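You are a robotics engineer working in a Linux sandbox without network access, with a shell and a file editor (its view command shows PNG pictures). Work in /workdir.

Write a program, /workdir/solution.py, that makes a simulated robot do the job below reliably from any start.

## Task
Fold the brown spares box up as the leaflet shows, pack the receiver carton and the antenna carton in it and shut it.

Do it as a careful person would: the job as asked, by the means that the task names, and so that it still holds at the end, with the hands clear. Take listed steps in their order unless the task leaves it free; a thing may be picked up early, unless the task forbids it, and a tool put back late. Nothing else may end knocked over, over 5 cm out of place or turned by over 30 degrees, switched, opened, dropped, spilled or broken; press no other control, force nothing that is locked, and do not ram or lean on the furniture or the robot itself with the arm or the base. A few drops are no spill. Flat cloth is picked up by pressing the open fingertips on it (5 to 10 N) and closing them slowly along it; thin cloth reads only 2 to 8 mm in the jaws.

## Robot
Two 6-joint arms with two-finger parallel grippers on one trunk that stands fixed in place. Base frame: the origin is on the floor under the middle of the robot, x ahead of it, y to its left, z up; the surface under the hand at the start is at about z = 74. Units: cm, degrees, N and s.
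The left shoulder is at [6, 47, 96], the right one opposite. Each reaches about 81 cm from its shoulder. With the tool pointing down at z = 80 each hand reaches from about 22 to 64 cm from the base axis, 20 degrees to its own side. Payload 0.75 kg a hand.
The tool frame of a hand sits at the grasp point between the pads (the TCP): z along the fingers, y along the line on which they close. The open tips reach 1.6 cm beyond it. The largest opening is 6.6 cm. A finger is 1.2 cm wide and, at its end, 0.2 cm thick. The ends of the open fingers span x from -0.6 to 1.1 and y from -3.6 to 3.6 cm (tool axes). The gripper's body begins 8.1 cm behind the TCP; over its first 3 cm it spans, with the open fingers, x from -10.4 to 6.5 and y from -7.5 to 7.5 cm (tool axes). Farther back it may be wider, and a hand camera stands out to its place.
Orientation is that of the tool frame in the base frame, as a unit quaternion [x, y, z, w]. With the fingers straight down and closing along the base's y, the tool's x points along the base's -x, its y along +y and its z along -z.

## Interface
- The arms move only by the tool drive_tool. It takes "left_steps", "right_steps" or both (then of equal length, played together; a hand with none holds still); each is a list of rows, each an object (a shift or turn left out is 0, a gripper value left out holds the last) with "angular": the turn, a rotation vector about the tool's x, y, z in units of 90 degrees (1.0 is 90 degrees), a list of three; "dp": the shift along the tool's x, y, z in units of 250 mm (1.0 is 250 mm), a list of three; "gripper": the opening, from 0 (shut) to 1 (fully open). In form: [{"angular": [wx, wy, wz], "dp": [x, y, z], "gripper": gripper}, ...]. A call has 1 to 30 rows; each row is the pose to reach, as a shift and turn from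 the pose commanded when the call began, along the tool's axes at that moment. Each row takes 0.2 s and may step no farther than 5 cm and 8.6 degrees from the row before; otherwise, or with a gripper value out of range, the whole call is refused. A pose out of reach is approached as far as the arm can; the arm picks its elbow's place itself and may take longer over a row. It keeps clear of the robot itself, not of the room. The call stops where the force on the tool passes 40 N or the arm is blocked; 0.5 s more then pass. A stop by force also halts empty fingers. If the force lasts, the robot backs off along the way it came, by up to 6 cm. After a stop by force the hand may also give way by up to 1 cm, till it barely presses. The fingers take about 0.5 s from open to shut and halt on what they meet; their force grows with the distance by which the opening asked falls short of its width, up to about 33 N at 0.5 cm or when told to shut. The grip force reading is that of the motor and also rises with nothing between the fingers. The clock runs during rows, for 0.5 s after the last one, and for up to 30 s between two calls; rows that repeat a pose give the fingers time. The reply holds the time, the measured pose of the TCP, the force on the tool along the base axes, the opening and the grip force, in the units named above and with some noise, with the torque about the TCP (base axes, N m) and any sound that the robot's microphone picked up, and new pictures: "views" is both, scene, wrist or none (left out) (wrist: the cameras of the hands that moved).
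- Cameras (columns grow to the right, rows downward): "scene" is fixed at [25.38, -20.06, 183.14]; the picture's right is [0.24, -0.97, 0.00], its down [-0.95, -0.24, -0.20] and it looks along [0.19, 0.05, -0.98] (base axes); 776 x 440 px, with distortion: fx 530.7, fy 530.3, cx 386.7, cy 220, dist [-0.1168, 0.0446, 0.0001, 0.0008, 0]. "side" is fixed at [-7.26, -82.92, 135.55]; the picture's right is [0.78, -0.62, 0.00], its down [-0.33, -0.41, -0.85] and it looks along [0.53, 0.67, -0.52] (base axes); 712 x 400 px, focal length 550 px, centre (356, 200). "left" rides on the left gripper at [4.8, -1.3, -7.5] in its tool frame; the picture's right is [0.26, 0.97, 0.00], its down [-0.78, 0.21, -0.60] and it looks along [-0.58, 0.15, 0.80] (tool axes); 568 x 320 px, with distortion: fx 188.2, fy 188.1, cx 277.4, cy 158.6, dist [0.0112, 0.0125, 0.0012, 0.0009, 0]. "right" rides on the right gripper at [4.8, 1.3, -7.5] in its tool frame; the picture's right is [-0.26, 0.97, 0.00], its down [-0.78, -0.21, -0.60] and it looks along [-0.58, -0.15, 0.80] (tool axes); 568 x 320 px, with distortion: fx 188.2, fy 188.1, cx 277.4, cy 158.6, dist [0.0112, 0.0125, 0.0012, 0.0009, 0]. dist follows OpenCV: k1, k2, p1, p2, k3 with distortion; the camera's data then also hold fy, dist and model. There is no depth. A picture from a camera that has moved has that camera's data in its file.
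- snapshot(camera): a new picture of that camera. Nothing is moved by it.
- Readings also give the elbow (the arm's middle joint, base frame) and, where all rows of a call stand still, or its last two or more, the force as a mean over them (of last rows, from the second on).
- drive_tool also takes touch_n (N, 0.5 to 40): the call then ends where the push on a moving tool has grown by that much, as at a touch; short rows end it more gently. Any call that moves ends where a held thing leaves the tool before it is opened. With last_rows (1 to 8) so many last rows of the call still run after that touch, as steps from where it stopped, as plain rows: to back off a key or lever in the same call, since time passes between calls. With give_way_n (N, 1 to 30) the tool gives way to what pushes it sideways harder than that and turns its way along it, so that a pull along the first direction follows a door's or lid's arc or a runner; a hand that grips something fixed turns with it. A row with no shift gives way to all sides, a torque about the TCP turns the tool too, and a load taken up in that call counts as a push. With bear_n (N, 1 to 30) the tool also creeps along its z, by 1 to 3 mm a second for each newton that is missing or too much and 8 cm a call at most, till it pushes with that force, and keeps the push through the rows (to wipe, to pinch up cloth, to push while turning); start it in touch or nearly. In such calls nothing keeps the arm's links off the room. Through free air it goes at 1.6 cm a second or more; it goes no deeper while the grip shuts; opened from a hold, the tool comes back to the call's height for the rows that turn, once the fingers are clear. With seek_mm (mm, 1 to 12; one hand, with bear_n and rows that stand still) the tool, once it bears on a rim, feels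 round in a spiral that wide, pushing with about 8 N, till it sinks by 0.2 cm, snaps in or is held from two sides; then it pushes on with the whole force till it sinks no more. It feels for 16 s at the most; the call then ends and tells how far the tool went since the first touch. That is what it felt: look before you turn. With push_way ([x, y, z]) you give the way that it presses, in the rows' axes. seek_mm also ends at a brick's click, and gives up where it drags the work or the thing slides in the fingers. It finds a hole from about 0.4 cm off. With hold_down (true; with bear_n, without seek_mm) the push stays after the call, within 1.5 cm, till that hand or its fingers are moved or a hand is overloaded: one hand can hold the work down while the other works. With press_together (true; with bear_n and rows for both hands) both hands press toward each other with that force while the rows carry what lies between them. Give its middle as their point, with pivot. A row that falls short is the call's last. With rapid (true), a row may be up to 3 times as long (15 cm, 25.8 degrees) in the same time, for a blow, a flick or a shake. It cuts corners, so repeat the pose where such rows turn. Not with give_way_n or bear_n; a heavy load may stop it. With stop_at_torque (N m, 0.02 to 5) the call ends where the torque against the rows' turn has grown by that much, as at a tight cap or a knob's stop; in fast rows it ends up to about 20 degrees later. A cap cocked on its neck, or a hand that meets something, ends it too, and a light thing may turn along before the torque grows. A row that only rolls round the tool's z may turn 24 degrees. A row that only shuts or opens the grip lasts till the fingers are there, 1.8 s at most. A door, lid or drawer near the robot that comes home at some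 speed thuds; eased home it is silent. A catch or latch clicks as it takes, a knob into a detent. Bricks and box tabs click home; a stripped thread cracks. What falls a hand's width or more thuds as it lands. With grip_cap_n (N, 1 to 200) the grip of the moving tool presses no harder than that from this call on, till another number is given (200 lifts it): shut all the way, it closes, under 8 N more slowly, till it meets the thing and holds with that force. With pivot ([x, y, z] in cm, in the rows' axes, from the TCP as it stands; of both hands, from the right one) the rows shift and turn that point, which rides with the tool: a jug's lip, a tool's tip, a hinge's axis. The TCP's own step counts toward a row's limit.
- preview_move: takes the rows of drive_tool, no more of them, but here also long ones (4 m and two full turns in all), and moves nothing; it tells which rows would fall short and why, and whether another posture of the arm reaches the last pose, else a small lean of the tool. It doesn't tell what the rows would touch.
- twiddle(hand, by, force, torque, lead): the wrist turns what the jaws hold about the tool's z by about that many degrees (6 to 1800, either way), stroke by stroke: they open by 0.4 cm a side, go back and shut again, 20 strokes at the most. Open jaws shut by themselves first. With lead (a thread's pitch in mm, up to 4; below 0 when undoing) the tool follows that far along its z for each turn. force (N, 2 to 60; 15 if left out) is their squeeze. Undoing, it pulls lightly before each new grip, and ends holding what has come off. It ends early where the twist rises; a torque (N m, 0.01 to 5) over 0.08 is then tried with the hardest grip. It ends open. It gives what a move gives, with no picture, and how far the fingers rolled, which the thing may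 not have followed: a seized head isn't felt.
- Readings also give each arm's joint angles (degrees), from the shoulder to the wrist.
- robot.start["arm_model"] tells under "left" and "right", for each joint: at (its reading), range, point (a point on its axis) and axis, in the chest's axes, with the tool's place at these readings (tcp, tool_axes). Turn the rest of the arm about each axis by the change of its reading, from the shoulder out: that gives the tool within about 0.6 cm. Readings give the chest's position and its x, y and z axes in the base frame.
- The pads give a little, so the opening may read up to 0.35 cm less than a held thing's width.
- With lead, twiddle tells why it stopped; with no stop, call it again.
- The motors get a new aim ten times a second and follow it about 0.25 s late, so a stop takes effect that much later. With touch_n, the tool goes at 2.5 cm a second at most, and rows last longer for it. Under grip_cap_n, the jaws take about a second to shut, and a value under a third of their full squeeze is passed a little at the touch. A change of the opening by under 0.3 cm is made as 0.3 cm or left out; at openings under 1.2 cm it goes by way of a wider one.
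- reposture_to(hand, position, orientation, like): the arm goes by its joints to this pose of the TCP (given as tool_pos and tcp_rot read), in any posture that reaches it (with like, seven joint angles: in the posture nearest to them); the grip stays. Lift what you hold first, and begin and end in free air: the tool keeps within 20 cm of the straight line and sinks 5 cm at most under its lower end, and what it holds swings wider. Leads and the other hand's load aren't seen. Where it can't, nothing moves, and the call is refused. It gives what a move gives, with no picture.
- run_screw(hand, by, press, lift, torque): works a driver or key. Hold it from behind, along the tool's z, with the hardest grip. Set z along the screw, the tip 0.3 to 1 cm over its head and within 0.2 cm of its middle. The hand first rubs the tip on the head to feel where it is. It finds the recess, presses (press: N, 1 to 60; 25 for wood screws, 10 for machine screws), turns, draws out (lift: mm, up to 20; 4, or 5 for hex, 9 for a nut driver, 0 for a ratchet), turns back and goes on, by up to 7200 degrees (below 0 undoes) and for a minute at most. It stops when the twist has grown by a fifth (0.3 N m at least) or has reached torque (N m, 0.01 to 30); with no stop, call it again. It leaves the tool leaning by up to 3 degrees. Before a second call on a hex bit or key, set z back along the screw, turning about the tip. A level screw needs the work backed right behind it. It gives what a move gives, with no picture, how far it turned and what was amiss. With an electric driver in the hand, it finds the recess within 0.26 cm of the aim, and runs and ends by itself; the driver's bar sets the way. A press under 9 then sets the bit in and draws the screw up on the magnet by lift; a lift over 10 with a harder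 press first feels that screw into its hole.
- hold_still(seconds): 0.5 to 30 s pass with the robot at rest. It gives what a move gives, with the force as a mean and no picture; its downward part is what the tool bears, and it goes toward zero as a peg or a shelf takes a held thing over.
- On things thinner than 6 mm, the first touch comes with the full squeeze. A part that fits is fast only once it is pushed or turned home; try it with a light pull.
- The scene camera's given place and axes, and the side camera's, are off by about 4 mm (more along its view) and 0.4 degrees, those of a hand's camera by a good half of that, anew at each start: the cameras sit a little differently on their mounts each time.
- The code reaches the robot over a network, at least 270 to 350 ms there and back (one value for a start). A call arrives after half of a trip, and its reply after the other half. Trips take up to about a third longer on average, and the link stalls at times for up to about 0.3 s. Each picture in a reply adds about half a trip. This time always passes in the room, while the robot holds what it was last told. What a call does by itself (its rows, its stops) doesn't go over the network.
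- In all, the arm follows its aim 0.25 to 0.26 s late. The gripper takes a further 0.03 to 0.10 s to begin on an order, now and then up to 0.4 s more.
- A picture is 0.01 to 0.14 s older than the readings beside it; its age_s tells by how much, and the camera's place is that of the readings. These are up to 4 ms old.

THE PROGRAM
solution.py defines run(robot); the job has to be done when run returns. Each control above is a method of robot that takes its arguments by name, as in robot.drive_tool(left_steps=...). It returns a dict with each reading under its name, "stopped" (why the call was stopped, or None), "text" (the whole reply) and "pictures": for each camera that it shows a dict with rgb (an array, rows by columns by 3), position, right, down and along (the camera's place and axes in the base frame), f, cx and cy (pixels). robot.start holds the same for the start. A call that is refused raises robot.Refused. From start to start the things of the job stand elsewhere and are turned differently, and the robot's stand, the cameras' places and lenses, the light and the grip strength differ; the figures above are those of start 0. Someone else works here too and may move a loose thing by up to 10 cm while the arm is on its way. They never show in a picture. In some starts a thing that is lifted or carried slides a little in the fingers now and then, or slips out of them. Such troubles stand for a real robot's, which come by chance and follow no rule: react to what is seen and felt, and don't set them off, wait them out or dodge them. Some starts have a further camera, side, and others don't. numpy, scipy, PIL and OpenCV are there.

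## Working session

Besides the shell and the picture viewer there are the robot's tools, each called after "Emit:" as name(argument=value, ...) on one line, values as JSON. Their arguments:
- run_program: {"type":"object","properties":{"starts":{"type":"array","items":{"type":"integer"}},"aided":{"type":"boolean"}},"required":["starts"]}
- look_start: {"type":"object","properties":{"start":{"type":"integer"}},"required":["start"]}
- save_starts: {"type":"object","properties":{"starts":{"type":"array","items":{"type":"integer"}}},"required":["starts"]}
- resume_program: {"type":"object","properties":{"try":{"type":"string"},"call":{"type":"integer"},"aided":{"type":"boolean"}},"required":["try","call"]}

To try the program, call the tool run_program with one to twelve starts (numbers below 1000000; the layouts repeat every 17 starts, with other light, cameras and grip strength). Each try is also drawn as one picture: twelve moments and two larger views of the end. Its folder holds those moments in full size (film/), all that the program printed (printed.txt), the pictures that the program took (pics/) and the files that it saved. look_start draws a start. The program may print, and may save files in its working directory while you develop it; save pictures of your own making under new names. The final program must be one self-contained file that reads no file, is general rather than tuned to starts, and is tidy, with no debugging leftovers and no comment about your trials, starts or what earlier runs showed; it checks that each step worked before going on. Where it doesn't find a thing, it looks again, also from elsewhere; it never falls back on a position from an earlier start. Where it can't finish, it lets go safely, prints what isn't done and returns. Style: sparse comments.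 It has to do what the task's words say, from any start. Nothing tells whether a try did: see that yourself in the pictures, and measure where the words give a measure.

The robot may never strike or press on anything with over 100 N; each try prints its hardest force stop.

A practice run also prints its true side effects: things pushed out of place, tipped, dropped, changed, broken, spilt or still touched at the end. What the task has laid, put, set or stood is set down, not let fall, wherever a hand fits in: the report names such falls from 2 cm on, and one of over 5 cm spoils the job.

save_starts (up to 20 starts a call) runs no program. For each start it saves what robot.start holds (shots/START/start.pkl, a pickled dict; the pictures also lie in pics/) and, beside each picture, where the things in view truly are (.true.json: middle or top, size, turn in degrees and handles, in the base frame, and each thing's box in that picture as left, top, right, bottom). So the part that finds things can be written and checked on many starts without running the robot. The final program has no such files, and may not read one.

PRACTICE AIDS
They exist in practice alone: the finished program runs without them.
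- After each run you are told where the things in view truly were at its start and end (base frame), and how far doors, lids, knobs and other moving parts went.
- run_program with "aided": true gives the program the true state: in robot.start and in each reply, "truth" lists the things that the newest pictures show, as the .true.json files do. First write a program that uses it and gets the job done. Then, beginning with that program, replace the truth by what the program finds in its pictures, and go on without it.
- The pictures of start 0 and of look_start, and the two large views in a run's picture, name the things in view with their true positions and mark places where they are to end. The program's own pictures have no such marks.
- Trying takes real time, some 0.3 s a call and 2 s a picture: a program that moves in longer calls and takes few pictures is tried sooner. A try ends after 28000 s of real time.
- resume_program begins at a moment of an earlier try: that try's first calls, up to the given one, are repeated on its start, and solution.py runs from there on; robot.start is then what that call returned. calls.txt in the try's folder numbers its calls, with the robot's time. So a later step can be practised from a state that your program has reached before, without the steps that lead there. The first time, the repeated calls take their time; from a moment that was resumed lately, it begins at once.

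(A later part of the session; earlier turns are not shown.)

```bash
cd /workdir; sed -n 1,145p dev/job.py
```

```text
## The job
# Where the box is laid for its sides, its front and its lid, so that both arms reach it.
WORK_X, SIDES_Y, FRONT_Y, LID_Y = 38.5, -8, 1, 8
# The y at which the cartons wait, and their y in the box.
SPOTS = {'receiver': 53, 'antenna': 43}
SEATS = {'receiver': 3.1, 'antenna': -2.8}
# Heights for carrying a carton over the table and over a wall.
LOW, HIGH = 2.6, 8.6
# Where along the front wall the left hand grips it.
GRIP_X = -4
# How the lid may stand: open, nearly shut with its flap outside, or with its flap inside.
LID_STATES = [dict(back=a, lid=b, flap=57) for a in (0, 15, 30, 45) for b in (0, 15, 30)]
LID_STATES += [dict(back=a, lid=b, flap=c) for a in (83, 89) for b in range(50, 95, 4) for c in (0, 18, 35, 50, 62) if c <= 9 * (90 - b)]
LID_STATES += [dict(back=89, lid=b, flap=92) for b in range(74, 95, 4)]
def nearest_yaw(yaw, to): return (yaw - to + 90) % 180 - 90 + to
def spring_back(angle):
    """The angle at which a crease comes to rest after it was bent this far."""
    return 0.64 * angle - 8.8
def front_point(a, b, c, d=4.4):
    """A point on the outer face of the inner wall, with the three front creases at these angles."""
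    P = np.array([0, -8.7, CARD / 2])
    for r, t in ((5.68, a), (0.72, a + b), (d, a + b + c), (CARD / 2, a + b + c - 90)): P += r * np.array([0, -cd(t), sd(t)])
    return P
def lid_point(a, b=0, d=16.34, c=0, r=0):
    """A point on the outer face of the lid or of its flap, with the three back creases at these angles."""
    P = np.array([0, 8.65, CARD / 2])
    for length, t in ((5.71, a), (d, a + b), (r, a + b + c), (CARD / 2, a + b + c - 90)): P += length * np.array([0, cd(t), sd(t)])
    return P
def guesses(crease):
    pairs = [dict(back=a, lid=b) for a in range(0, 91, 15) for b in range(0, 91, 15)]
    return [{crease: a} for a in range(0, 91, 10)] + pairs * (crease == 'lid')
class Job:
    """The steps of the job. Each checks its result, raises Stopped if it failed, and can be begun again."""
    def __init__(s, robot):
        s.B = Bot(robot); s.eyes = Eyes(s.B); s.L, s.R = Hand(s, 'left'), Hand(s, 'right')
        s.box = s.edge = s.sight = s.carried = None; s.cartons = {}; s.tries = 0
    @property
    def inner_x(s):
        """The box's x for work on its far side: as near as the table's edge allows."""
        return max(34, s.edge + 10)
    def park(s): s.L.park(); s.R.park()
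    def survey(s):
        """Pictures of the table: first the scene camera's, then the hands' from above."""
        s.park(); yield s.eyes.take('scene')
        for H, y in (s.L, 20), (s.R, -20):
            H.travel(np.array([30, y, 105.]), DOWN); view = s.eyes.take(H.h); H.park(); yield view
    def locate(s):
        """Finds the box near its last place, else anywhere, else with the hands' cameras."""
        anywhere = Blank(50, -10, 180, s.box and s.box.fold), 35, 180
        searches = [(s.box, 13, 14), anywhere] if s.box else [anywhere]; best = 0.3, None
        for view in s.survey():
            s.edge = s.edge or table_edge(view); s.sight = Sight(view, s.edge)
            for search in searches:
                box, score = s.sight.find(*search); score *= 1 if view.cam == 'scene' else 0.4
                if score > best[0]: best = score, box
                if score > 0.45: break
            s.score = best[0] #D
            if best[1]: return best[1]
        raise Stopped('the box is not in sight')
    def look(s, *creases):
        """Finds the box, and checks these creases against the picture."""
        box = s.locate()
        for _ in range(3):
            s.box = box
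            for k in creases: box = s.sight.likeliest(box, guesses(k), 15)
            if box is s.box: break
            box = s.sight.find(box, 2, 2)[0]
        s.B.log[-1][2]['box'] = vars(s.box.folded({})); tell(s, f'look {s.score:.2f} ' + ' '.join(f'{nick(k)}:{s.box.fold.get(k, 0):.0f}' for k in creases if len(creases) < 5)) #D
    def confirm(s):
        """Before the first touch: is the box still where it was seen?"""
        if any(force.any() for _, _, force in s.B.aim.values()): return
        sight = Sight(s.eyes.take('scene'), s.edge)
        dbg(f'  [{len(s.B.log) - 1}] confirm {sight.find(s.box, 12, 6)[1]:.2f} {sight.shifted(s.box, 0.75)[0]:.2f}') #D
        if sight.find(s.box, 12, 6)[1] > sight.shifted(s.box, 0.75)[0] + 0.12: raise Stopped('the box was moved')
    def angle(s, k): return s.box.fold.get(k, 0)
    def expect(s, creases, angle):
        """Looks whether the creases have come to rest at about this angle."""
        s.box.fold.update(dict.fromkeys(creases, angle)); s.look(*creases)
        if min(map(s.angle, creases)) < 45: raise Stopped('the card did not stay folded')
    def recover(s):
        if s.carried: s.put_back()
        for H in s.R, s.L, s.R:
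            with suppress(Stopped): H.let_go(); H.park()
        s.park()
    def calibrate(s, every):
        """Looks at the flat blank from many sides with each hand, to learn where arms and cameras truly are."""
        before = s.box; views = []
        poses = [(jaw, x, y, *tilt) for jaw, x, y in ((TO_FRONT, 0, 10), (AHEAD, 4, 12), (TO_LID, 0, 4)) for tilt in ((-22, 0, 10), (22, -22, 15), (0, 25, 12))]
        for H in (s.R, s.L):
            for jaw, x, y, ax, ay, z in poses[::every]:
                for shift in range(0, 33, 2):
                    p, R, o = H.at((x, y - 12 * (H is s.L), z), lean(ax, ay - 15 * (H is s.L), jaw), grip=OPEN)
                    p[:2] += shift * unit(SH[H.h][:2] + [20, 0] - p[:2]); p[0] = max(p[0], 31)
                    if s.B.reaches(H.h, p, R):
                        H.travel(p, R, o, z=90); views.append(s.eyes.take(H.h)); break
            H.park()
        s.look()
        if np.linalg.norm(s.box.c - before.c) > 0.5 or abs(s.box.yaw - before.yaw) > 1.5: raise Stopped('the box was moved')
        view = s.eyes.take('scene'); s.box = s.eyes.calibrate([view] + views, s.box); s.edge = table_edge(view)
        dbg('  edge', s.edge, 'dense', s.box.local(Sight(view, s.edge).find(s.box, 2, 2)[0].c)) #D
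        tell(s, 'calibrated') #D
    def find_carton(s, name):
        sure = 0.7 if name == 'receiver' else 0.55; found = []
        for view in s.survey():
            c, score = search_carton(view, name, s.box); found.append((score, len(found), c))
            dbg(f'[{len(s.B.log) - 1}] {view.cam} {name} {c.x:.1f} {c.y:.1f} {c.yaw} {score:.2f}') #D
            if score > sure: break
        score, _, c = max(found)
        if score < sure - 0.2: raise Stopped(f'the {name} carton is not in sight')
        s.cartons[name] = c
    def approach(s, name):
        """Brings the left hand over a carton that it can grip; gives the carton's place."""
        R = lean(0, 0); grippable = lambda c: s.L.on(c).reaches((0, 0, 0.6), R)
        for _ in range(6):
            if name not in s.cartons: s.find_carton(name)
            c = s.cartons.pop(name); boxed = s.box.holds(c.c); x, y, _ = c.c - SH['left']
            c.yaw = nearest_yaw(c.yaw, 180 + np.degrees(np.arctan2(y, x)))
            if not grippable(c):
                goals = [Blank(*(c.c + far * unit([34, 30, TABLE] - c.c))[:2], c.yaw) for far in range(2, 14)]
                s.drag(c, next((b for a, b in zip(goals, goals[1:]) if grippable(a)), goals[-1]).c); continue
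            if boxed and np.linalg.norm(c.c - s.box.c) > 3.6:
                s.R.hold((0, 11.5, CARD), lean(0, 25)); s.drag(c, s.box.c); continue
            s.L.travel(*s.L.on(c).at((3.5, 0, 9), R, grip=CARTONS[name][1] + 1.4)); view = s.eyes.take('left')
            seen, score = search_carton(view, name, s.box, c)
            t = true_state(s.B.last)[2].get(name + ' carton'); dbg(f'[{len(s.B.log) - 1}] hover {name} {seen.x:.1f} {seen.y:.1f} {seen.yaw} {score:.2f}', t and (t['centre'], t['yaw'] % 180)) #D
            if score < 0.42: continue
            seen.yaw = nearest_yaw(seen.yaw, c.yaw)
            if np.linalg.norm(seen.c - c.c) > 2 or abs(seen.yaw - c.yaw) > 20: s.cartons[name] = seen
            elif not boxed and (other := neighbour(view, name, s.box, seen)): s.drag(seen, seen.c + 3 * unit(seen.c - other.c))
            else: return seen
        raise Stopped(f'the {name} carton does not stay put')
    def fetch(s, name):
        """Takes a carton by its long sides with the left hand and lifts it clear."""
        c = s.approach(name); H = s.L.on(c); R = lean(0, 0); floor = CARD * s.box.holds(c.c)
        H.go(H.at((0, 0, 7), R), H.at((0, 0, 3.2), R), v=2, hold=1, free=True)
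        H.go(H.at((0, 0, 2.4), R), v=0.7, hold=2, free=True)
        H.go(H.at((0, 0, floor + 0.45), R), v=0.7, hold=2)
        if H.tip()[2] > floor + 1.2: raise Stopped(f'a finger came down on the {name} carton')
        H.go(H.at((0, 0, floor + 0.45), R, grip=0), hold=5, grip_cap_n=15)
        peek(s, H.h, f'gripped {H.w} {H.squeeze} {H.tip()}') #D
        s.carried = name; s.carry(c, HIGH if floor else LOW)
        return c
    def carry(s, place, height):
        """Moves the held carton level to above this place, and checks that it is still held."""
        H = s.L.on(place); name = s.carried
```

```bash
cd /workdir; sed -n 145,560p dev/job.py
```

```text
        H = s.L.on(place); name = s.carried
        try:
            H.go(H.at((0, 0, height), lean(0, 0)), v=2.5 if height > 2 else 1, hold=2, carry=True, free=True)
        finally:
            if abs(H.w - CARTONS[name][1]) > 0.6: s.carried = None
        if not s.carried: raise Stopped(f'the {name} carton is not in the jaws')
    def drag(s, c, goal):
        """Slides a carton that can't be gripped where it lies."""
        H = s.L.on(Blank(c.x, c.y, 180)); way = H.thing.local(goal); ori = lambda a: rot(np.cross(Z, way), a) @ lean(0, 0)
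        tilt = next((a for a in range(0, 50, 5) if all(H.reaches((0, 0, z), ori(a)) for z in (THICK, 9))), 50)
        H.hold((0, 0, THICK), ori(tilt), 0, 5)
        H.go(H.at(H.tip() + way, ori(max(tilt - 15, 0)), F=-5 * Z), v=1, hold=2, free=True); H.lift()
    def set_down(s, place, floor):
        H = s.L.on(place); R = lean(0, 0); P = np.array([0, 0, floor + 0.45]); name = s.carried
        s.carry(place, floor + 1.25); s.carried = None
        H.go(H.at(P - 0.15 * Z, R), v=0.4, hold=1)
        peek(s, H.h, f'down {H.w} {H.squeeze} {H.tip()}') #D
        H.go(H.at(P, R, grip=CARTONS[name][1] + 0.7), hold=3)
        H.go(H.at(P + 2 * Z, R), v=0.7, grip_cap_n=200); H.go(H.at(P + 9 * Z, R), v=2, hold=1, free=True)
        s.cartons[name] = place
    def put_back(s):
        """Carries the held carton to its spot beside the work."""
        x, y, z = s.B.pose('left')[0]; spot = Blank(max(30, s.edge + 8.5), SPOTS[s.carried], 180)
        height = HIGH if z > TABLE + 6 or s.box.holds([x, y, TABLE]) else LOW
        for place in Blank(x, y, 180), Blank(spot.x, y, 180), spot: s.carry(place, height)
        s.set_down(spot, 0)
    def put_aside(s, name):
        s.fetch(name); s.put_back()
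    def slide(s, x, y):
        """Draws the box over the table under the right hand, or under the left one where only that reaches it."""
        for _ in range(4):
            way = s.box.local([x, y, TABLE])
            if np.linalg.norm(way) < 1.2: break
            holds = [(s.R, (0, 3, CARD), lean(0, 10)), (s.L, (0, -1.5, CARD), lean(0, -10)), (s.R, (0, 3, CARD) + 4 * unit(way), lean(0, 10))]
            H, P, R = next((hold for hold in holds if hold[0].reaches(*hold[1:], 0)), holds[-1])
            H.hold(P, R, 1.5, 8)
            P = H.tip(); s.box.x, s.box.y = x, (y if H is s.R else max(y, 0))
            for _ in range(2): H.go(H.at(P, R, F=-8 * Z), v=1.2, hold=2, free=True)
            s.look()
    def place_box(s, x, y):
        s.slide(x, y)
        for _ in range(3):
            if abs(s.box.yaw % 360 - 180) < 6: break
            s.square(); s.slide(x, y)
    def present(s, edge, y):
        """Places the box so that the panel with this edge is within reach and clear of the robot's deck."""
        s.place_box(s.inner_x if edge[0] < 0 else WORK_X + 0.6, y)
        if s.box.W(*edge, 0)[0] < DECK_X + 6.7: s.slide(s.box.x + 1.8, y)
    def lay_out(s):
        s.look(); s.place_box(s.inner_x, SIDES_Y)
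    def square(s):
        """Turns the box square under two fingers."""
        b = s.box; inward = lambda y: (-np.clip(28 - b.W(0, y, 0)[0], 0, 6), y, CARD)
        if s.angle('front') > 45: grips = [(s.L, (0, -1.5, CARD), lean(0, -10), 5), (s.R, inward(22), lean(0, 10), 10)]
        else: grips = [(s.L, inward(-17), lean(0, -15), 6), (s.R, inward(11.5), lean(0, 10), 9)]
        for H, P, R, force in grips: H.hold(P, R, 1.5, force)
        steps = [Blank(b.x, b.y, a) for a in np.linspace(b.yaw % 360, 180, 8)]
        ways = {H.h: [H.on(b).at(H.tip(), R, F=-force * Z, n=2) for b in steps] for H, P, R, force in grips}
        s.B.go(**ways, hold=2, free=True)
        for _ in range(2): s.B.go(**{h: way[-1:] for h, way in ways.items()}, hold=1, free=True)
        s.box = steps[-1].folded(b.fold); s.look()
    def pinch(s, H, edge, out, jaws, span, top=42):
        """Starts a crease: grips the panel between its edge and the card beyond the crease, and rolls it up."""
        out = np.array([*out, 0.]); axis = np.cross(out, Z); w = min(span + 0.9, OPEN)
        clearance = 0.5 if out[0] < 0 else 0.3
        start = np.array([*edge, CARD]) - (w - clearance) * out; N = -19 * Z - 4 * out
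        level = -np.degrees(0.33 / w) - 0.5 * s.tries; ori = lambda a: rot(axis, level + a) @ lean(0, 0, jaw)
        for jaw in jaws:
            if all(H.reaches(start + 3 * out, ori(a), 0) for a in (0, top)): break
        k = np.sign(np.dot(out[:2], jaw))
        H.travel(*H.at(start + 7 * Z, ori(0), -k, grip=w))
        peek(s, H.h, f'hover {jaw}') #D
        H.land(start, ori(0), -k, 19); P = H.tip(-k)
        T = [] #D
        for _ in range(6):
            T.append(H.torque @ axis) #D
            if H.torque @ axis < -0.3: break
            level += 0.6; H.go(H.at(P, ori(0), -k, F=-19 * Z), hold=1); P[2] = H.tip(-k)[2]
        H.go(H.at(P, ori(0), -k, w - 0.35, grip=w - 1.05, F=N), hold=4, grip_cap_n=11)
        log = [P - start, H.w, H.squeeze]; dbg('  torque', np.array(T)) #D
        for a in np.arange(6, top + 1, 6):
            P[2] = H.tip(-k)[2]
            H.go(H.at(P, ori(a), -k, H.w, grip=w - 1.4 if a == 30 else None, F=N), w=3, hold=1, grip_cap_n=11 if a < 24 else 8)
            log.append((H.w, H.squeeze)) #D
            if H.squeeze < 1.5: break
        peek(s, H.h, f'rolled {H.tip(-k) - start} {log}') #D
        P = H.tip(-k)
        H.go(H.at(P, ori(a), -k, F=-3 * Z, n=3), H.at(P + 0.6 * Z, ori(a), -k, grip=OPEN, n=2), hold=1)
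        H.go(H.at(P + 3 * Z - out, ori(a - 10), -k), H.at(P + 7 * Z, ori(0), -k), v=1.5, grip_cap_n=200)
        if a < 36: raise Stopped('the card slipped out of the pinch')
    def side(s, u):
        """Lifts a side by its edge and bends it well past upright, so that it stays standing."""
        edge = 13.85 * u, 4; s.present(edge, SIDES_Y)
        if s.angle(('side', u)) < 25:
            s.pinch(s.R, edge, (u, 0), [TO_FRONT, TO_LID], 5.7); s.box.fold['side', u] = 19; s.look()
        H = s.R; k = -u; R = lean(0, 15, TO_LID); y = 3
        s.L.hold((0, -6, CARD), lean(0, -35, TO_FRONT), force=18)
        def way(a):
            r = 5.7 if a < 90 else 4.4; drop = 1.3 * (a < 90)
            return (u * (8.15 + r * cd(a) + .15 * sd(a)), y, 0.15 + r * sd(a) - .15 * cd(a) - drop)
        H.travel(*H.at((u * 14.6, y, 7), R, k, grip=OPEN))
        H.go(H.at((u * 14.6, y, 0.6), R, k), v=1.5, hold=2, free=True)
        H.go(H.at(way(17), R, k, F=-5 * u * X), v=.5, hold=2)
        H.go(*[H.at(way(a), R, k, F=-5 * u * X) for a in (30, 45, 60)], v=.6, hold=1)
        H.go(H.at(way(80), R, k), H.at(way(90), R, k), H.at(way(105), R, k), v=1, hold=1, free=True)
        peek(s, H.h, f'mid {H.tip(k) - way(105)}') #D
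        H.go(H.at(way(120), R, k), v=1, hold=1, free=True)
        for _ in range(3): H.go(H.at(way(134), R, k), hold=2, free=True)
        s.B.call('hold_still', seconds=3)
        peek(s, H.h, f'over {H.tip(k) - way(134)}') #D
        H.go(*[H.at(way(a), R, k) for a in (120, 105, 90)], H.at((u * 10.7, y, 4.8), R, k), H.at((u * 10.7, y, 8), R, k), v=1.5)
        s.expect([('side', u)], 74)
    def start_inner(s):
        s.place_box(WORK_X - 0.5, FRONT_Y)
        s.pinch(s.L, (0, -20.6), (0, -1), [AHEAD], 5.7); s.box.fold['inner'] = 15; s.look()
    def ear(s, H, u, v, start, top):
        """Sweeps an ear inward with a fingertip, from one angle of its crease to another."""
        side = 89 if start else 74; R = lean(-u * max(0, (top - 150) + (side - 85)), 40 * v, (v, 0))
        def way(a, off=0.45, t=0.9):
            r = np.interp(a, [90, 148], [5.2, 4.6])
            e = r * cd(a) + off * sd(a); n = r * sd(a) - off * cd(a)
            return np.array([u * (8.15 + t * cd(side) - n * sd(side)), v * (8.35 + e), max(1.1, 0.15 + t * sd(side) + n * cd(side))])
        P = way(start, 2.6 if start else 3.3 + 0.3 * u); first = lean(-12 * u, 40 * v, (v, 0))
        H.travel(*H.at(P - 7 * first[:, 2], first, grip=0)); H.go(H.at(P, first), v=1.5, hold=1, free=True)
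        H.go(*[H.at(way(a), R if a else first) for a in range(start, top - 10, 15)], v=1, hold=1, free=True)
        H.go(H.at(way(top), R), hold=3, free=True)
        peek(s, H.h, f'ear {H.tip() - way(top)}') #D
        H.go(*[H.at(way(a), R) for a in (145, 130, 115, 100, 85, 70)], H.at(way(70) + 6 * Z, R), v=1.5)
    def ears(s, v):
        if v > 0: H = s.R; s.L.hold((0, -4, CARD), lean(0, -35))
        else: H = s.L; s.R.hold((0, 11.5, CARD), lean(0, 25))
        for u in (1, -1):
            if s.angle(('ear', u, v)) < 60: s.ear(H, u, v, 0, 146)
        s.expect([('ear', u, v) for u in (1, -1)], 79)
    def raise_front(s):
        """Breaks the front wall's crease, while the right hand pins the floor."""
        H = s.L; k = -1; way = lambda *angles: front_point(*angles) + 3 * X; R = lean(0, -50)
        s.R.hold((0, 3, CARD), lean(0, 25, TO_LID), 0, 12)
        H.travel(*H.at((3, -22, 7), R, k, grip=0)); H.go(H.at((3, -22, 0.7), R, k), v=1.5, hold=2, free=True)
        H.go(H.at((3, -19.3, 0.7), R, k), *[H.at(way(*a), R, k) for a in ((15, 3, 20), (30, 4, 22), (45, 5, 23), (65, 6, 24), (82, 6, 24))], v=.8, hold=1, free=True)
        peek(s, H.h, 'up') #D
        H.go(*[H.at(way(*a), R, k) for a in ((65, 3, 18), (45, 0, 14), (30, 0, 14))], v=1.5, hold=1, free=True)
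        s.R.lift(8); s.box.fold.update(front=39, inner=16)
        peek(s, H.h, 'rest') #D
    def stand_front(s):
        """Pushes the front wall upright against the ears, and bends the inner wall over them."""
        H = s.L; R = lean(0, -42); way = lambda *angles, **more: H.at(front_point(*angles, 2.8) + GRIP_X * X, R, -1, **more)
        if s.angle('inner') > 45:
            s.brace(); H.travel(*H.at((GRIP_X, -17, 7), R, 1, grip=OPEN))
            H.go(*[H.at((GRIP_X, y, 3.5), R, 1) for y in (-14, -8.85)], v=.8, hold=1, free=True)
        else:
            s.raise_front(); s.brace()
            H.go(way(30, 0, 14, grip=0), way(42, 0, 14), way(55, 3, 18), way(62, 4, 20, grip=6, n=8), way(75, 6, 24, w=6), way(89, 9, 28, w=6), v=.8, hold=1, free=True)
            H.go(way(90, 25, 36, n=6), hold=1)
        peek(s, H.h, 'up') #D
        s.box.fold.update(front=50, top=45, inner=70)
    def front(s):
        H = s.L
        if not s.B.heard('click'):
            s.stand_front(); s.roll()
            if not s.B.heard('click'): s.seat_tabs()
            s.R.lift(6); s.R.park()
            for w in (2, 3, 5): H.go(H.at((GRIP_X, -9.4 + w / 2, 1.5), lean(0, 0), grip=w, n=2), hold=1)
            peek(s, H.h, f'open {H.w} {H.tip()} {H.squeeze}') #D
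            H.lift(8)
        if not s.B.heard('click'): raise Stopped('the tabs did not click')
        s.box.fold.update({('side', u): 89 for u in (1, -1)}, front=90, top=88, inner=92)
        s.box.fold.update({('ear', u, -1): 90 for u in (1, -1)}); s.expect(['front'], 90)
    def brace(s):
        """Holds both sides upright by drawing the back ears together under the right hand's fingers."""
        H = s.R; R = lean(0, 60, TO_FRONT); at = lambda z, **more: H.at((0, 4.2, z), R, **more)
        stroke = [(5.6, 6.6, 3), (5.2, 6.6, 6), (4.9, 5.8, 7), (4.6, 5.0, 8), (4.3, 4.2, 10), (4.2, 3.5, 12), (4.1, 2.9, 13), (4.0, 2.5, 14)]
        H.travel(*at(11, grip=OPEN)); H.go(at(7.5), v=0.7, hold=2, free=True)
        peek(s, H.h, f'above {H.tip()}') #D
        H.go(*[at(z, grip=w, F=-f * Z, n=n) for z, w, f in stroke for n in (3, 2)], hold=1)
        peek(s, H.h, f'braced {H.tip()} {H.w} {H.squeeze}') #D
    def straddle(s, b, c, d, tilt, **more):
        """The left hand's pose with one fingertip on the inner wall and the other outside the upright front wall."""
        P = front_point(89.5, b, c, d); grip = min((P[1] + 9.0) / cd(tilt), 6)
        return s.L.at(P + GRIP_X * X, lean(0, -tilt), -1, grip=grip, **more)
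    def roll(s):
        """Rolls the inner wall over the ears and squeezes it to the front wall."""
        H = s.L
        for pose in (50, 40, 2.8, 40), (72, 42, 2.8, 25), (85, 45, 3.4, 10), (88, 48, 4.4, 3), (88, 55, 5, 0):
            H.go(s.straddle(*pose, n=6), hold=1)
        peek(s, H.h, f'rolled {H.tip(-1) - front_point(89.5, *pose[:3])} {H.w} {H.squeeze}') #D
        for w in (3.6, 2.9, 2.2, 1.5, 0.9, 0, 0):
            H.go(H.at((GRIP_X, -8.85 + max(w, 1) / 2, 2), lean(0, 0), grip=w, n=2), hold=2)
        peek(s, H.h, f'shut {H.w} {H.tip()} {H.squeeze}') #D
        for _ in range(6):
            if H.w < 1.1: break
            at = lambda w, tilt, **more: H.at((GRIP_X, -8.85 + w / 2, 1.4), lean(0, tilt), **more); w = H.w
            H.go(at(w + 0.6, 4, grip=w + 0.6, n=2), hold=2); H.go(at(w, 4, grip=0), hold=4)
            peek(s, H.h, f'  regripped {H.w} {H.tip()} {H.squeeze}') #D
            H.go(at(H.w, -2, n=4), hold=2)
            peek(s, H.h, f'  rocked {H.w} {H.tip()} {H.squeeze}') #D
        H.go(H.at((GRIP_X, -8.85 + max(H.w, 1) / 2, 2), lean(0, 0), grip=0, w=1, n=2), hold=2)
        peek(s, H.h, f'flush {H.w} {H.tip()} {H.squeeze}') #D
        s.box = s.box.moved((H.tip()[1] + 8.35) * Y)
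    def seat_tabs(s):
        """The left hand strokes the shut wall downward and the right one presses on its top, till the tabs click."""
        L, H = s.L, s.R.on(s.box); R = lean(36, 18, TO_FRONT); P = np.array([4.8, -8.1, 6.3])
        H.lift(5); H.travel(*H.at(P + Z - 8 * R[:, 2], R, grip=0)); H.land(P, R, force=8); P, Q = H.tip(), L.tip()
        peek(s, H.h, f'landed {P} {Q}') #D
        for force in 18, 24, 28, 28:
            L.go(L.at(Q, lean(0, 0), grip=0, w=1), hold=3, grip_cap_n=8)
            s.B.go(left=[L.at(Q - 0.5 * Z, lean(0, 0), F=-12 * Z)], right=[H.at(P, R, F=-force * Z)], hold=6)
            peek(s, H.h, f'pressed {H.tip()} {s.B.last["right_wrist_force"]} {L.tip()} {s.B.last["left_wrist_force"]} {L.squeeze}') #D
            if s.B.heard('click'): break
            L.go(L.at(L.tip(), lean(0, 0), grip=0, w=1), hold=3, grip_cap_n=200); Q = L.tip()
            peek(s, L.h, f'squeezed {L.w} {L.squeeze}') #D
        H.lift(1); H.back_off(8)
    def steady(s): s.L.hold((0, -7.3, 6.0), lean(0, -50), 0, 11)
    def square_ears(s):
        s.steady()
        for u in (1, -1): s.ear(s.R, u, 1, 55, 162)
        s.expect([('ear', u, 1) for u in (1, -1)], 89)
    def start_flap(s):
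        s.place_box(s.inner_x, LID_Y)
        s.pinch(s.R, (0, 35.6), (0, 1), [AHEAD], 4.9); s.box.fold['flap'] = 21; s.look()
    def back(s):
        """Raises the back wall by the flap, with the lid pulled taut and straight, and lays it down again."""
        if s.tries: s.place_box(s.inner_x, LID_Y); s.square_ears()
        if s.tries > 1:
            with suppress(Stopped): s.start_flap()
        H = s.R; R = lean(0, 50); before = s.box.c; s.L.hold((0, -0.5, CARD), lean(0, -20), 0, 13)
        under = lambda a, **more: H.at(lid_point(a, 3, c=22, r=3), R, -1, **more)
        taut = lambda a, pull=3, **more: H.at(lid_point(a, 0, c=22, r=3), lean(0, min(50, 68 - a)), F=pull * (cd(a) * Y + sd(a) * Z), **more)
        H.travel(*H.at((0, 37, 7), R, -1, grip=5)); H.go(H.at((0, 37, 0.7), R, -1), v=1.5, hold=2, free=True)
        H.go(H.at((0, 34, 0.7), R, -1), under(5), v=1.2, hold=1, free=True)
        H.go(taut(12, 0, grip=0, n=5), hold=4)
        H.go(*map(taut, (14, 20, 26, 32, 38)), v=1.2, hold=1)
        peek(s, 'scene', f'taut {H.w} {H.squeeze} {H.tip() - lid_point(38, 0, c=22, r=3)} {s.B.last["right_wrist_force"]}') #D
        H.go(taut(38, 0), under(40, grip=OPEN), hold=1)
        H.go(*map(under, range(48, 97, 8)), v=2, hold=1, free=True)
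        outcomes = [dict(back=88, lid=12), dict(back=14, lid=80), dict(back=0, lid=0)]
        seen = Sight(s.eyes.take('scene'), s.edge).likeliest(s.box, outcomes)
        tell(s, f"up {seen.fold.get('back')}") #D
        H.go(*map(under, range(88, 23, -8)), v=2.5, hold=1, free=True)
        P = H.tip(-1); H.go(H.at(P + 7 * Y, R, -1), H.at(P + 7 * Y + 12 * Z, R, -1, grip=0))
        R = lean(0, 0); inside = lambda a: lid_point(a, 0, 8) + 0.3 * Z
        H.go(H.at(inside(45) + 14 * Z, R), H.at(inside(45) + 4 * Z, R), *[H.at(inside(a), R) for a in (45, 30, 15, 6)], v=2, hold=1, free=True)
        H.land(inside(0), R, force=6); H.lift(12); s.look()
        if np.linalg.norm(s.box.c - before) > 3: raise Stopped('the tray slid away')
        if seen.fold.get('back') != 88: raise Stopped('the back wall did not rise')
    def over(s, hinge, out, jaw, top, tilt, span=4.9):
        """Gets a fingertip under a started panel and bends it over to the angle top."""
        H = s.R; out = np.array([*out, 0.]); k = np.sign(np.dot(out[:2], jaw)); R = lean(0, tilt, jaw); hinge = np.array([*hinge, 0.15])
        def way(a):
            r = span if a < 90 else span - 1.1; drop = 1.1 * (a < 90) - 0.3 * (a < 20)
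            return hinge + (r * cd(a) + .15 * sd(a)) * out + (r * sd(a) - .15 * cd(a) - drop) * Z
        P = hinge + (span + 0.8) * out
        H.travel(*H.at(P + 7 * Z, R, k, grip=OPEN))
        H.go(H.at(P + 0.45 * Z, R, k), v=1.5, hold=2, free=True)
        H.go(H.at(way(17), R, k, F=-5 * out), v=.5, hold=2)
        H.go(*[H.at(way(a), R, k, F=-5 * out) for a in (30, 45, 60)], v=.6, hold=1)
        H.go(*[H.at(way(a), R, k) for a in np.arange(80, top - 4, 12)], v=1, hold=1, free=True)
        for _ in range(2): H.go(H.at(way(top), R, k), hold=2, free=True)
        peek(s, H.h, f'over {H.tip(k) - way(top)}') #D
        H.go(*[H.at(way(a), R, k) for a in np.arange(top - 15, spring_back(top) - 16, -15)], v=1.5)
        H.go(H.at(H.tip(k) + 0.7 * out, R, k), H.at(H.tip(k) + 0.7 * out + 5 * Z, R, k), v=1.5)
    def hold_lid(s): s.L.hold((0, 16.5, CARD), lean(0, -31, TO_FRONT), force=18)
    def wing(s, u):
        edge = 12.6 * u, 24; s.present(edge, LID_Y)
        if s.angle(('wing', u)) < 25:
            s.pinch(s.R, edge, (u, 0), [TO_FRONT, TO_LID][::-u], 4.9); s.box.fold['wing', u] = 20; s.look()
        s.hold_lid(); s.over((7.7 * u, 24), (u, 0), TO_LID, 160, 15); s.expect([('wing', u)], 91)
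    def flap(s):
        if s.angle('flap') < 10 and s.tries > 1: s.start_flap()
        s.place_box(WORK_X, LID_Y)
        s.hold_lid(); s.over((0, 30.7), (0, 1), AHEAD, 107, 0)
        s.R.go(s.R.at((0, 40, 9), lean(0, 0)), hold=2)
        close = Sight(s.eyes.take('right'), s.edge); s.box.fold['flap'] = 55; s.look()
        fits = [(close.misfit(s.box.moved(d * Y).folded({'flap': a})), a) for a in (0, 20, 45, 50, 55) for d in (-0.4, 0, 0.4)]
        s.box.fold['flap'] = min(fits)[1]
        tell(s, f"flap {s.angle('flap')} {np.int32(np.min(np.reshape(fits, (5, 3, 2))[..., 0], 1) - min(fits)[0])}") #D
        if s.angle('flap') < 40: raise Stopped('the flap did not stay folded')
    def seated(s, name):
        for view in s.survey():
            c, score = search_carton(view, name, s.box, s.box.moved(SEATS[name] * Y), 2)
            t = true_state(s.B.last)[2].get(name + ' carton'); dbg(f'  [{len(s.B.log) - 1}] carton', view.cam, s.box.local(c.c), c.yaw, round(score, 2), t and (s.box.local(t['centre']), round(t['yaw'] - s.box.yaw), t['tilt'])) #D
            if score > 0.45 and abs(nearest_yaw(c.yaw, s.box.yaw) - s.box.yaw) < 25: return True
    def pack(s, name):
        at = lambda y: s.box.moved(y * Y); seat = SEATS[name]
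        if s.tries and s.seated(name): return
        if not s.box.holds(s.fetch(name).c):
            s.carry(at(-16), LOW); s.confirm(); s.carry(at(-16), HIGH)
        s.carry(at(seat), HIGH); s.set_down(at(seat), CARD); s.look(); del s.cartons[name]
        if not s.seated(name): raise Stopped(f'the {name} carton is not in its place')
    def rear(s):
        """Lifts the lid by its flap till the back wall stands, and lets it down to where it now rests."""
        H = s.R; R = lean(0, 50); way = lambda t: H.at(lid_point(min(t, 90), max(t - 90, 3), c=62, r=2), R, 1)
        H.travel(*H.at((0, 36, 7), R, 1, grip=0)); H.go(H.at((0, 35, 1.5), R, 1), v=1.5, hold=2, free=True)
        H.go(*map(way, range(0, 33, 8)), v=1.2, hold=1, free=True)
        H.go(*map(way, range(40, 105, 8)), v=2, hold=2, free=True)
        peek(s, 'scene', 'up') #D
        H.go(*map(way, range(96, 19, -8)), v=2, hold=1, free=True)
        peek(s, 'scene', 'rest') #D
    def take_lid(s):
        """Raises the lid from behind, and cups its crease: one fingertip on the lid, the other behind the back wall."""
        H = s.R; way = lambda a, b, d, tilt=55, **more: H.at(lid_point(a, b, d), lean(0, tilt), 1, **more)
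        if s.angle('back') > 60:
            H.travel(*s.cup(28, [0, 3, 2])); H.go(s.cup(28, [0, 2, 0]), s.cup(28), v=.4, hold=2, free=True)
            return
        s.steady()
        if s.angle('back') + s.angle('lid') < 35: s.rear()
        else: H.travel(*way(22, 0, 19, grip=0))
        H.go(way(16, 0, 18), way(16, 0, 13), v=2, hold=1, free=True)
        H.go(*[way(a, a / 6, 12.5) for a in range(20, 91, 10)], v=2, hold=1, free=True)
        peek(s, 'scene', 'up') #D
        H.go(way(90, 28, 10, 45), way(90, 32, 5.2, 35), v=1.5, hold=1, free=True)
        peek(s, 'scene', 'bent') #D
        H.go(s.cup(50), s.cup(40), s.cup(28), v=.4, hold=2, free=True)
        s.L.lift(1); s.L.go(s.L.at((0, -13.5, 7.8), lean(0, -45)), v=1.5); s.L.go(s.horn(-15, 8.6), hold=2, free=True)
    def cup(s, gap, shift=0, **more):
        """The right hand's pose that holds the back wall upright and the lid open by so many degrees."""
        P = lid_point(89, 91 - gap, 5.2)
        return s.R.at(P + shift, lean(0, 35), 1, grip=min((8.95 - P[1]) / cd(35), OPEN), **more)
    def horn(s, y, z, **more):
        """The left hand's pose in which the back of one finger stands upright, like a shoehorn."""
        return s.L.at((0, y, z), lean(0, -24), -1, grip=3.6, **more)
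    def watch_lid(s, doubt=24, camera='scene'):
        """Measures the box's place together with the angles of its lid and flap; tells whether the flap is inside."""
        sight = Sight(s.eyes.take(camera), s.edge)
        boxes = [Blank(*sight.shifted(b, 2)[1:], b.fold) for b in map(s.box.folded, LID_STATES)]
        fits = [sight.misfit(b) + doubt * (b.fold['flap'] > 90) for b in boxes]
        s.box = sight.find(boxes[np.argmin(fits)], 2, 2)[0]
        s.B.log[-1][2]['box'] = vars(s.box.folded({})); tell(s, f"watch {s.angle('back')} {s.angle('lid')} {s.angle('flap')} in by {min(fits[:-6]) - min(fits[-6:]):.0f}") #D
        return s.angle('flap') > 90
    def tuck(s, again):
        """A left finger bends the flap in behind the front wall, and the right hand presses the lid down past it."""
        L, R, horn = s.L, s.R, s.horn
        R.go(s.cup(24), v=.3, hold=2, free=True)
        if s.watch_lid(24 if again else 200): return True
        if s.angle('back') < 60: raise Stopped('the lid slipped off the finger')
        s.B.go(left=[horn(-12, 9.2)], right=[s.cup(24)], v=1, hold=2, free=True)
        L.go(horn(-10.9, 9.2), horn(-9.9, 8.4), horn(-8.7, 7.8), horn(-6.3, 7.5, F=2 * Y), v=.5, hold=2)
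        peek(s, 'scene', f'horn {L.tip(-1)}') #D
        for force in range(6, 19, 3):
            s.B.go(left=[horn(-6.9, 6.8)], right=[s.cup(22, F=-force * Z)], v=.15, df=1, hold=2)
            peek(s, 'scene', f'in {force} {L.tip(-1)} {R.tip(1)}') #D
            if R.tip(1)[2] < 7.15: break
        L.go(horn(-9.5, 7.3), v=.5); L.go(horn(-17, 8.6), v=2)
        return s.watch_lid()
    def shut(s):
        L, R = s.L, s.R; T = lean(0, -15)
        if not (s.tries and s.watch_lid()):
            if s.angle('back') > 60: L.travel(*s.horn(-17, 8.6))
            s.take_lid()
            if not any(map(s.tuck, range(3))): raise Stopped('the flap did not go in')
        L.travel(*L.at((0, -14, 14), T, grip=0)); L.go(L.at((0, -6, 11), T), hold=1, free=True)
        L.go(L.at((0, -6.3, 6.0), T, F=-2 * Z), v=.3, hold=3)
        peek(s, 'scene', f'shut {L.tip()}') #D
        if R.tip()[2] < 12: R.lift(1.5); R.go(R.at(R.tip() + [0, 3, 4], lean(0, 35), grip=OPEN))
        R.park(); L.lift(5); L.travel(*L.at((11, -10, 13), lean(0, 0), grip=OPEN), z=90); s.B.call('hold_still', seconds=3)
        if not s.watch_lid(0, 'left') or s.angle('lid') < 90: raise Stopped('the lid sprang open')
        L.park()
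    def steps(s):
        return [('find the blank', s.look), ('learn the arms\' errors', s.calibrate, 2),
                ('put the receiver carton aside', s.put_aside, 'receiver'), ('put the antenna carton aside', s.put_aside, 'antenna'),
                ('lay the blank square', s.lay_out), ('learn the arms\' errors', s.calibrate, 1),
                ('fold the far side up', s.side, -1), ('fold the near side up', s.side, 1), ('start the inner wall', s.start_inner),
                ('fold the back ears in', s.ears, 1), ('fold the front ears in', s.ears, -1), ('roll the front wall over', s.front),
                ('square the back ears', s.square_ears), ('start the flap', s.start_flap),
                ('fold the back wall up', s.back), ('fold the far wing in', s.wing, -1), ('fold the near wing in', s.wing, 1), ('fold the flap in', s.flap),
                ('pack the receiver carton', s.pack, 'receiver'), ('pack the antenna carton', s.pack, 'antenna'), ('shut the lid', s.shut)]
    def attempt(s, what, step, *args):
        """Does a step; after trouble it lets go, looks at the box again and repeats it."""
        for s.tries in range(4):
            try:
                if s.tries:
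                    s.recover(); s.look(*[k for k in PANELS if k not in ('base', 'top', 'flap')])
                    dbg('  believed', {nick(k): a for k, a in s.box.fold.items()}) #D
                step(*args)
                return True
            except (Stopped, ValueError, cv2.error) as why:
                print(f'Trouble ({what}): {why}')
                dbg(f'!! [{len(s.B.log) - 1}] {why}'); peek(s, 'scene') #D
        return False
def run(robot):
    job = Job(robot); steps = job.steps()
    first = unstash(job) #D
    for i, step in enumerate(steps):
        if i < first: continue #D
        stash(job, i); dbg(f'== [{len(job.B.log) - 1}] {step[0]}'); job.B.save() #D
        if not job.attempt(*step):
            print('Not done:', ', '.join(what for what, *_ in steps[i:]))
            try: job.recover()
            except Stopped as why: print('The hands could not be parked:', why)
            job.B.save() #D
            return
        if i == LAST: break #D
    job.B.save() #D
    print('The box is folded, packed and shut.')
```

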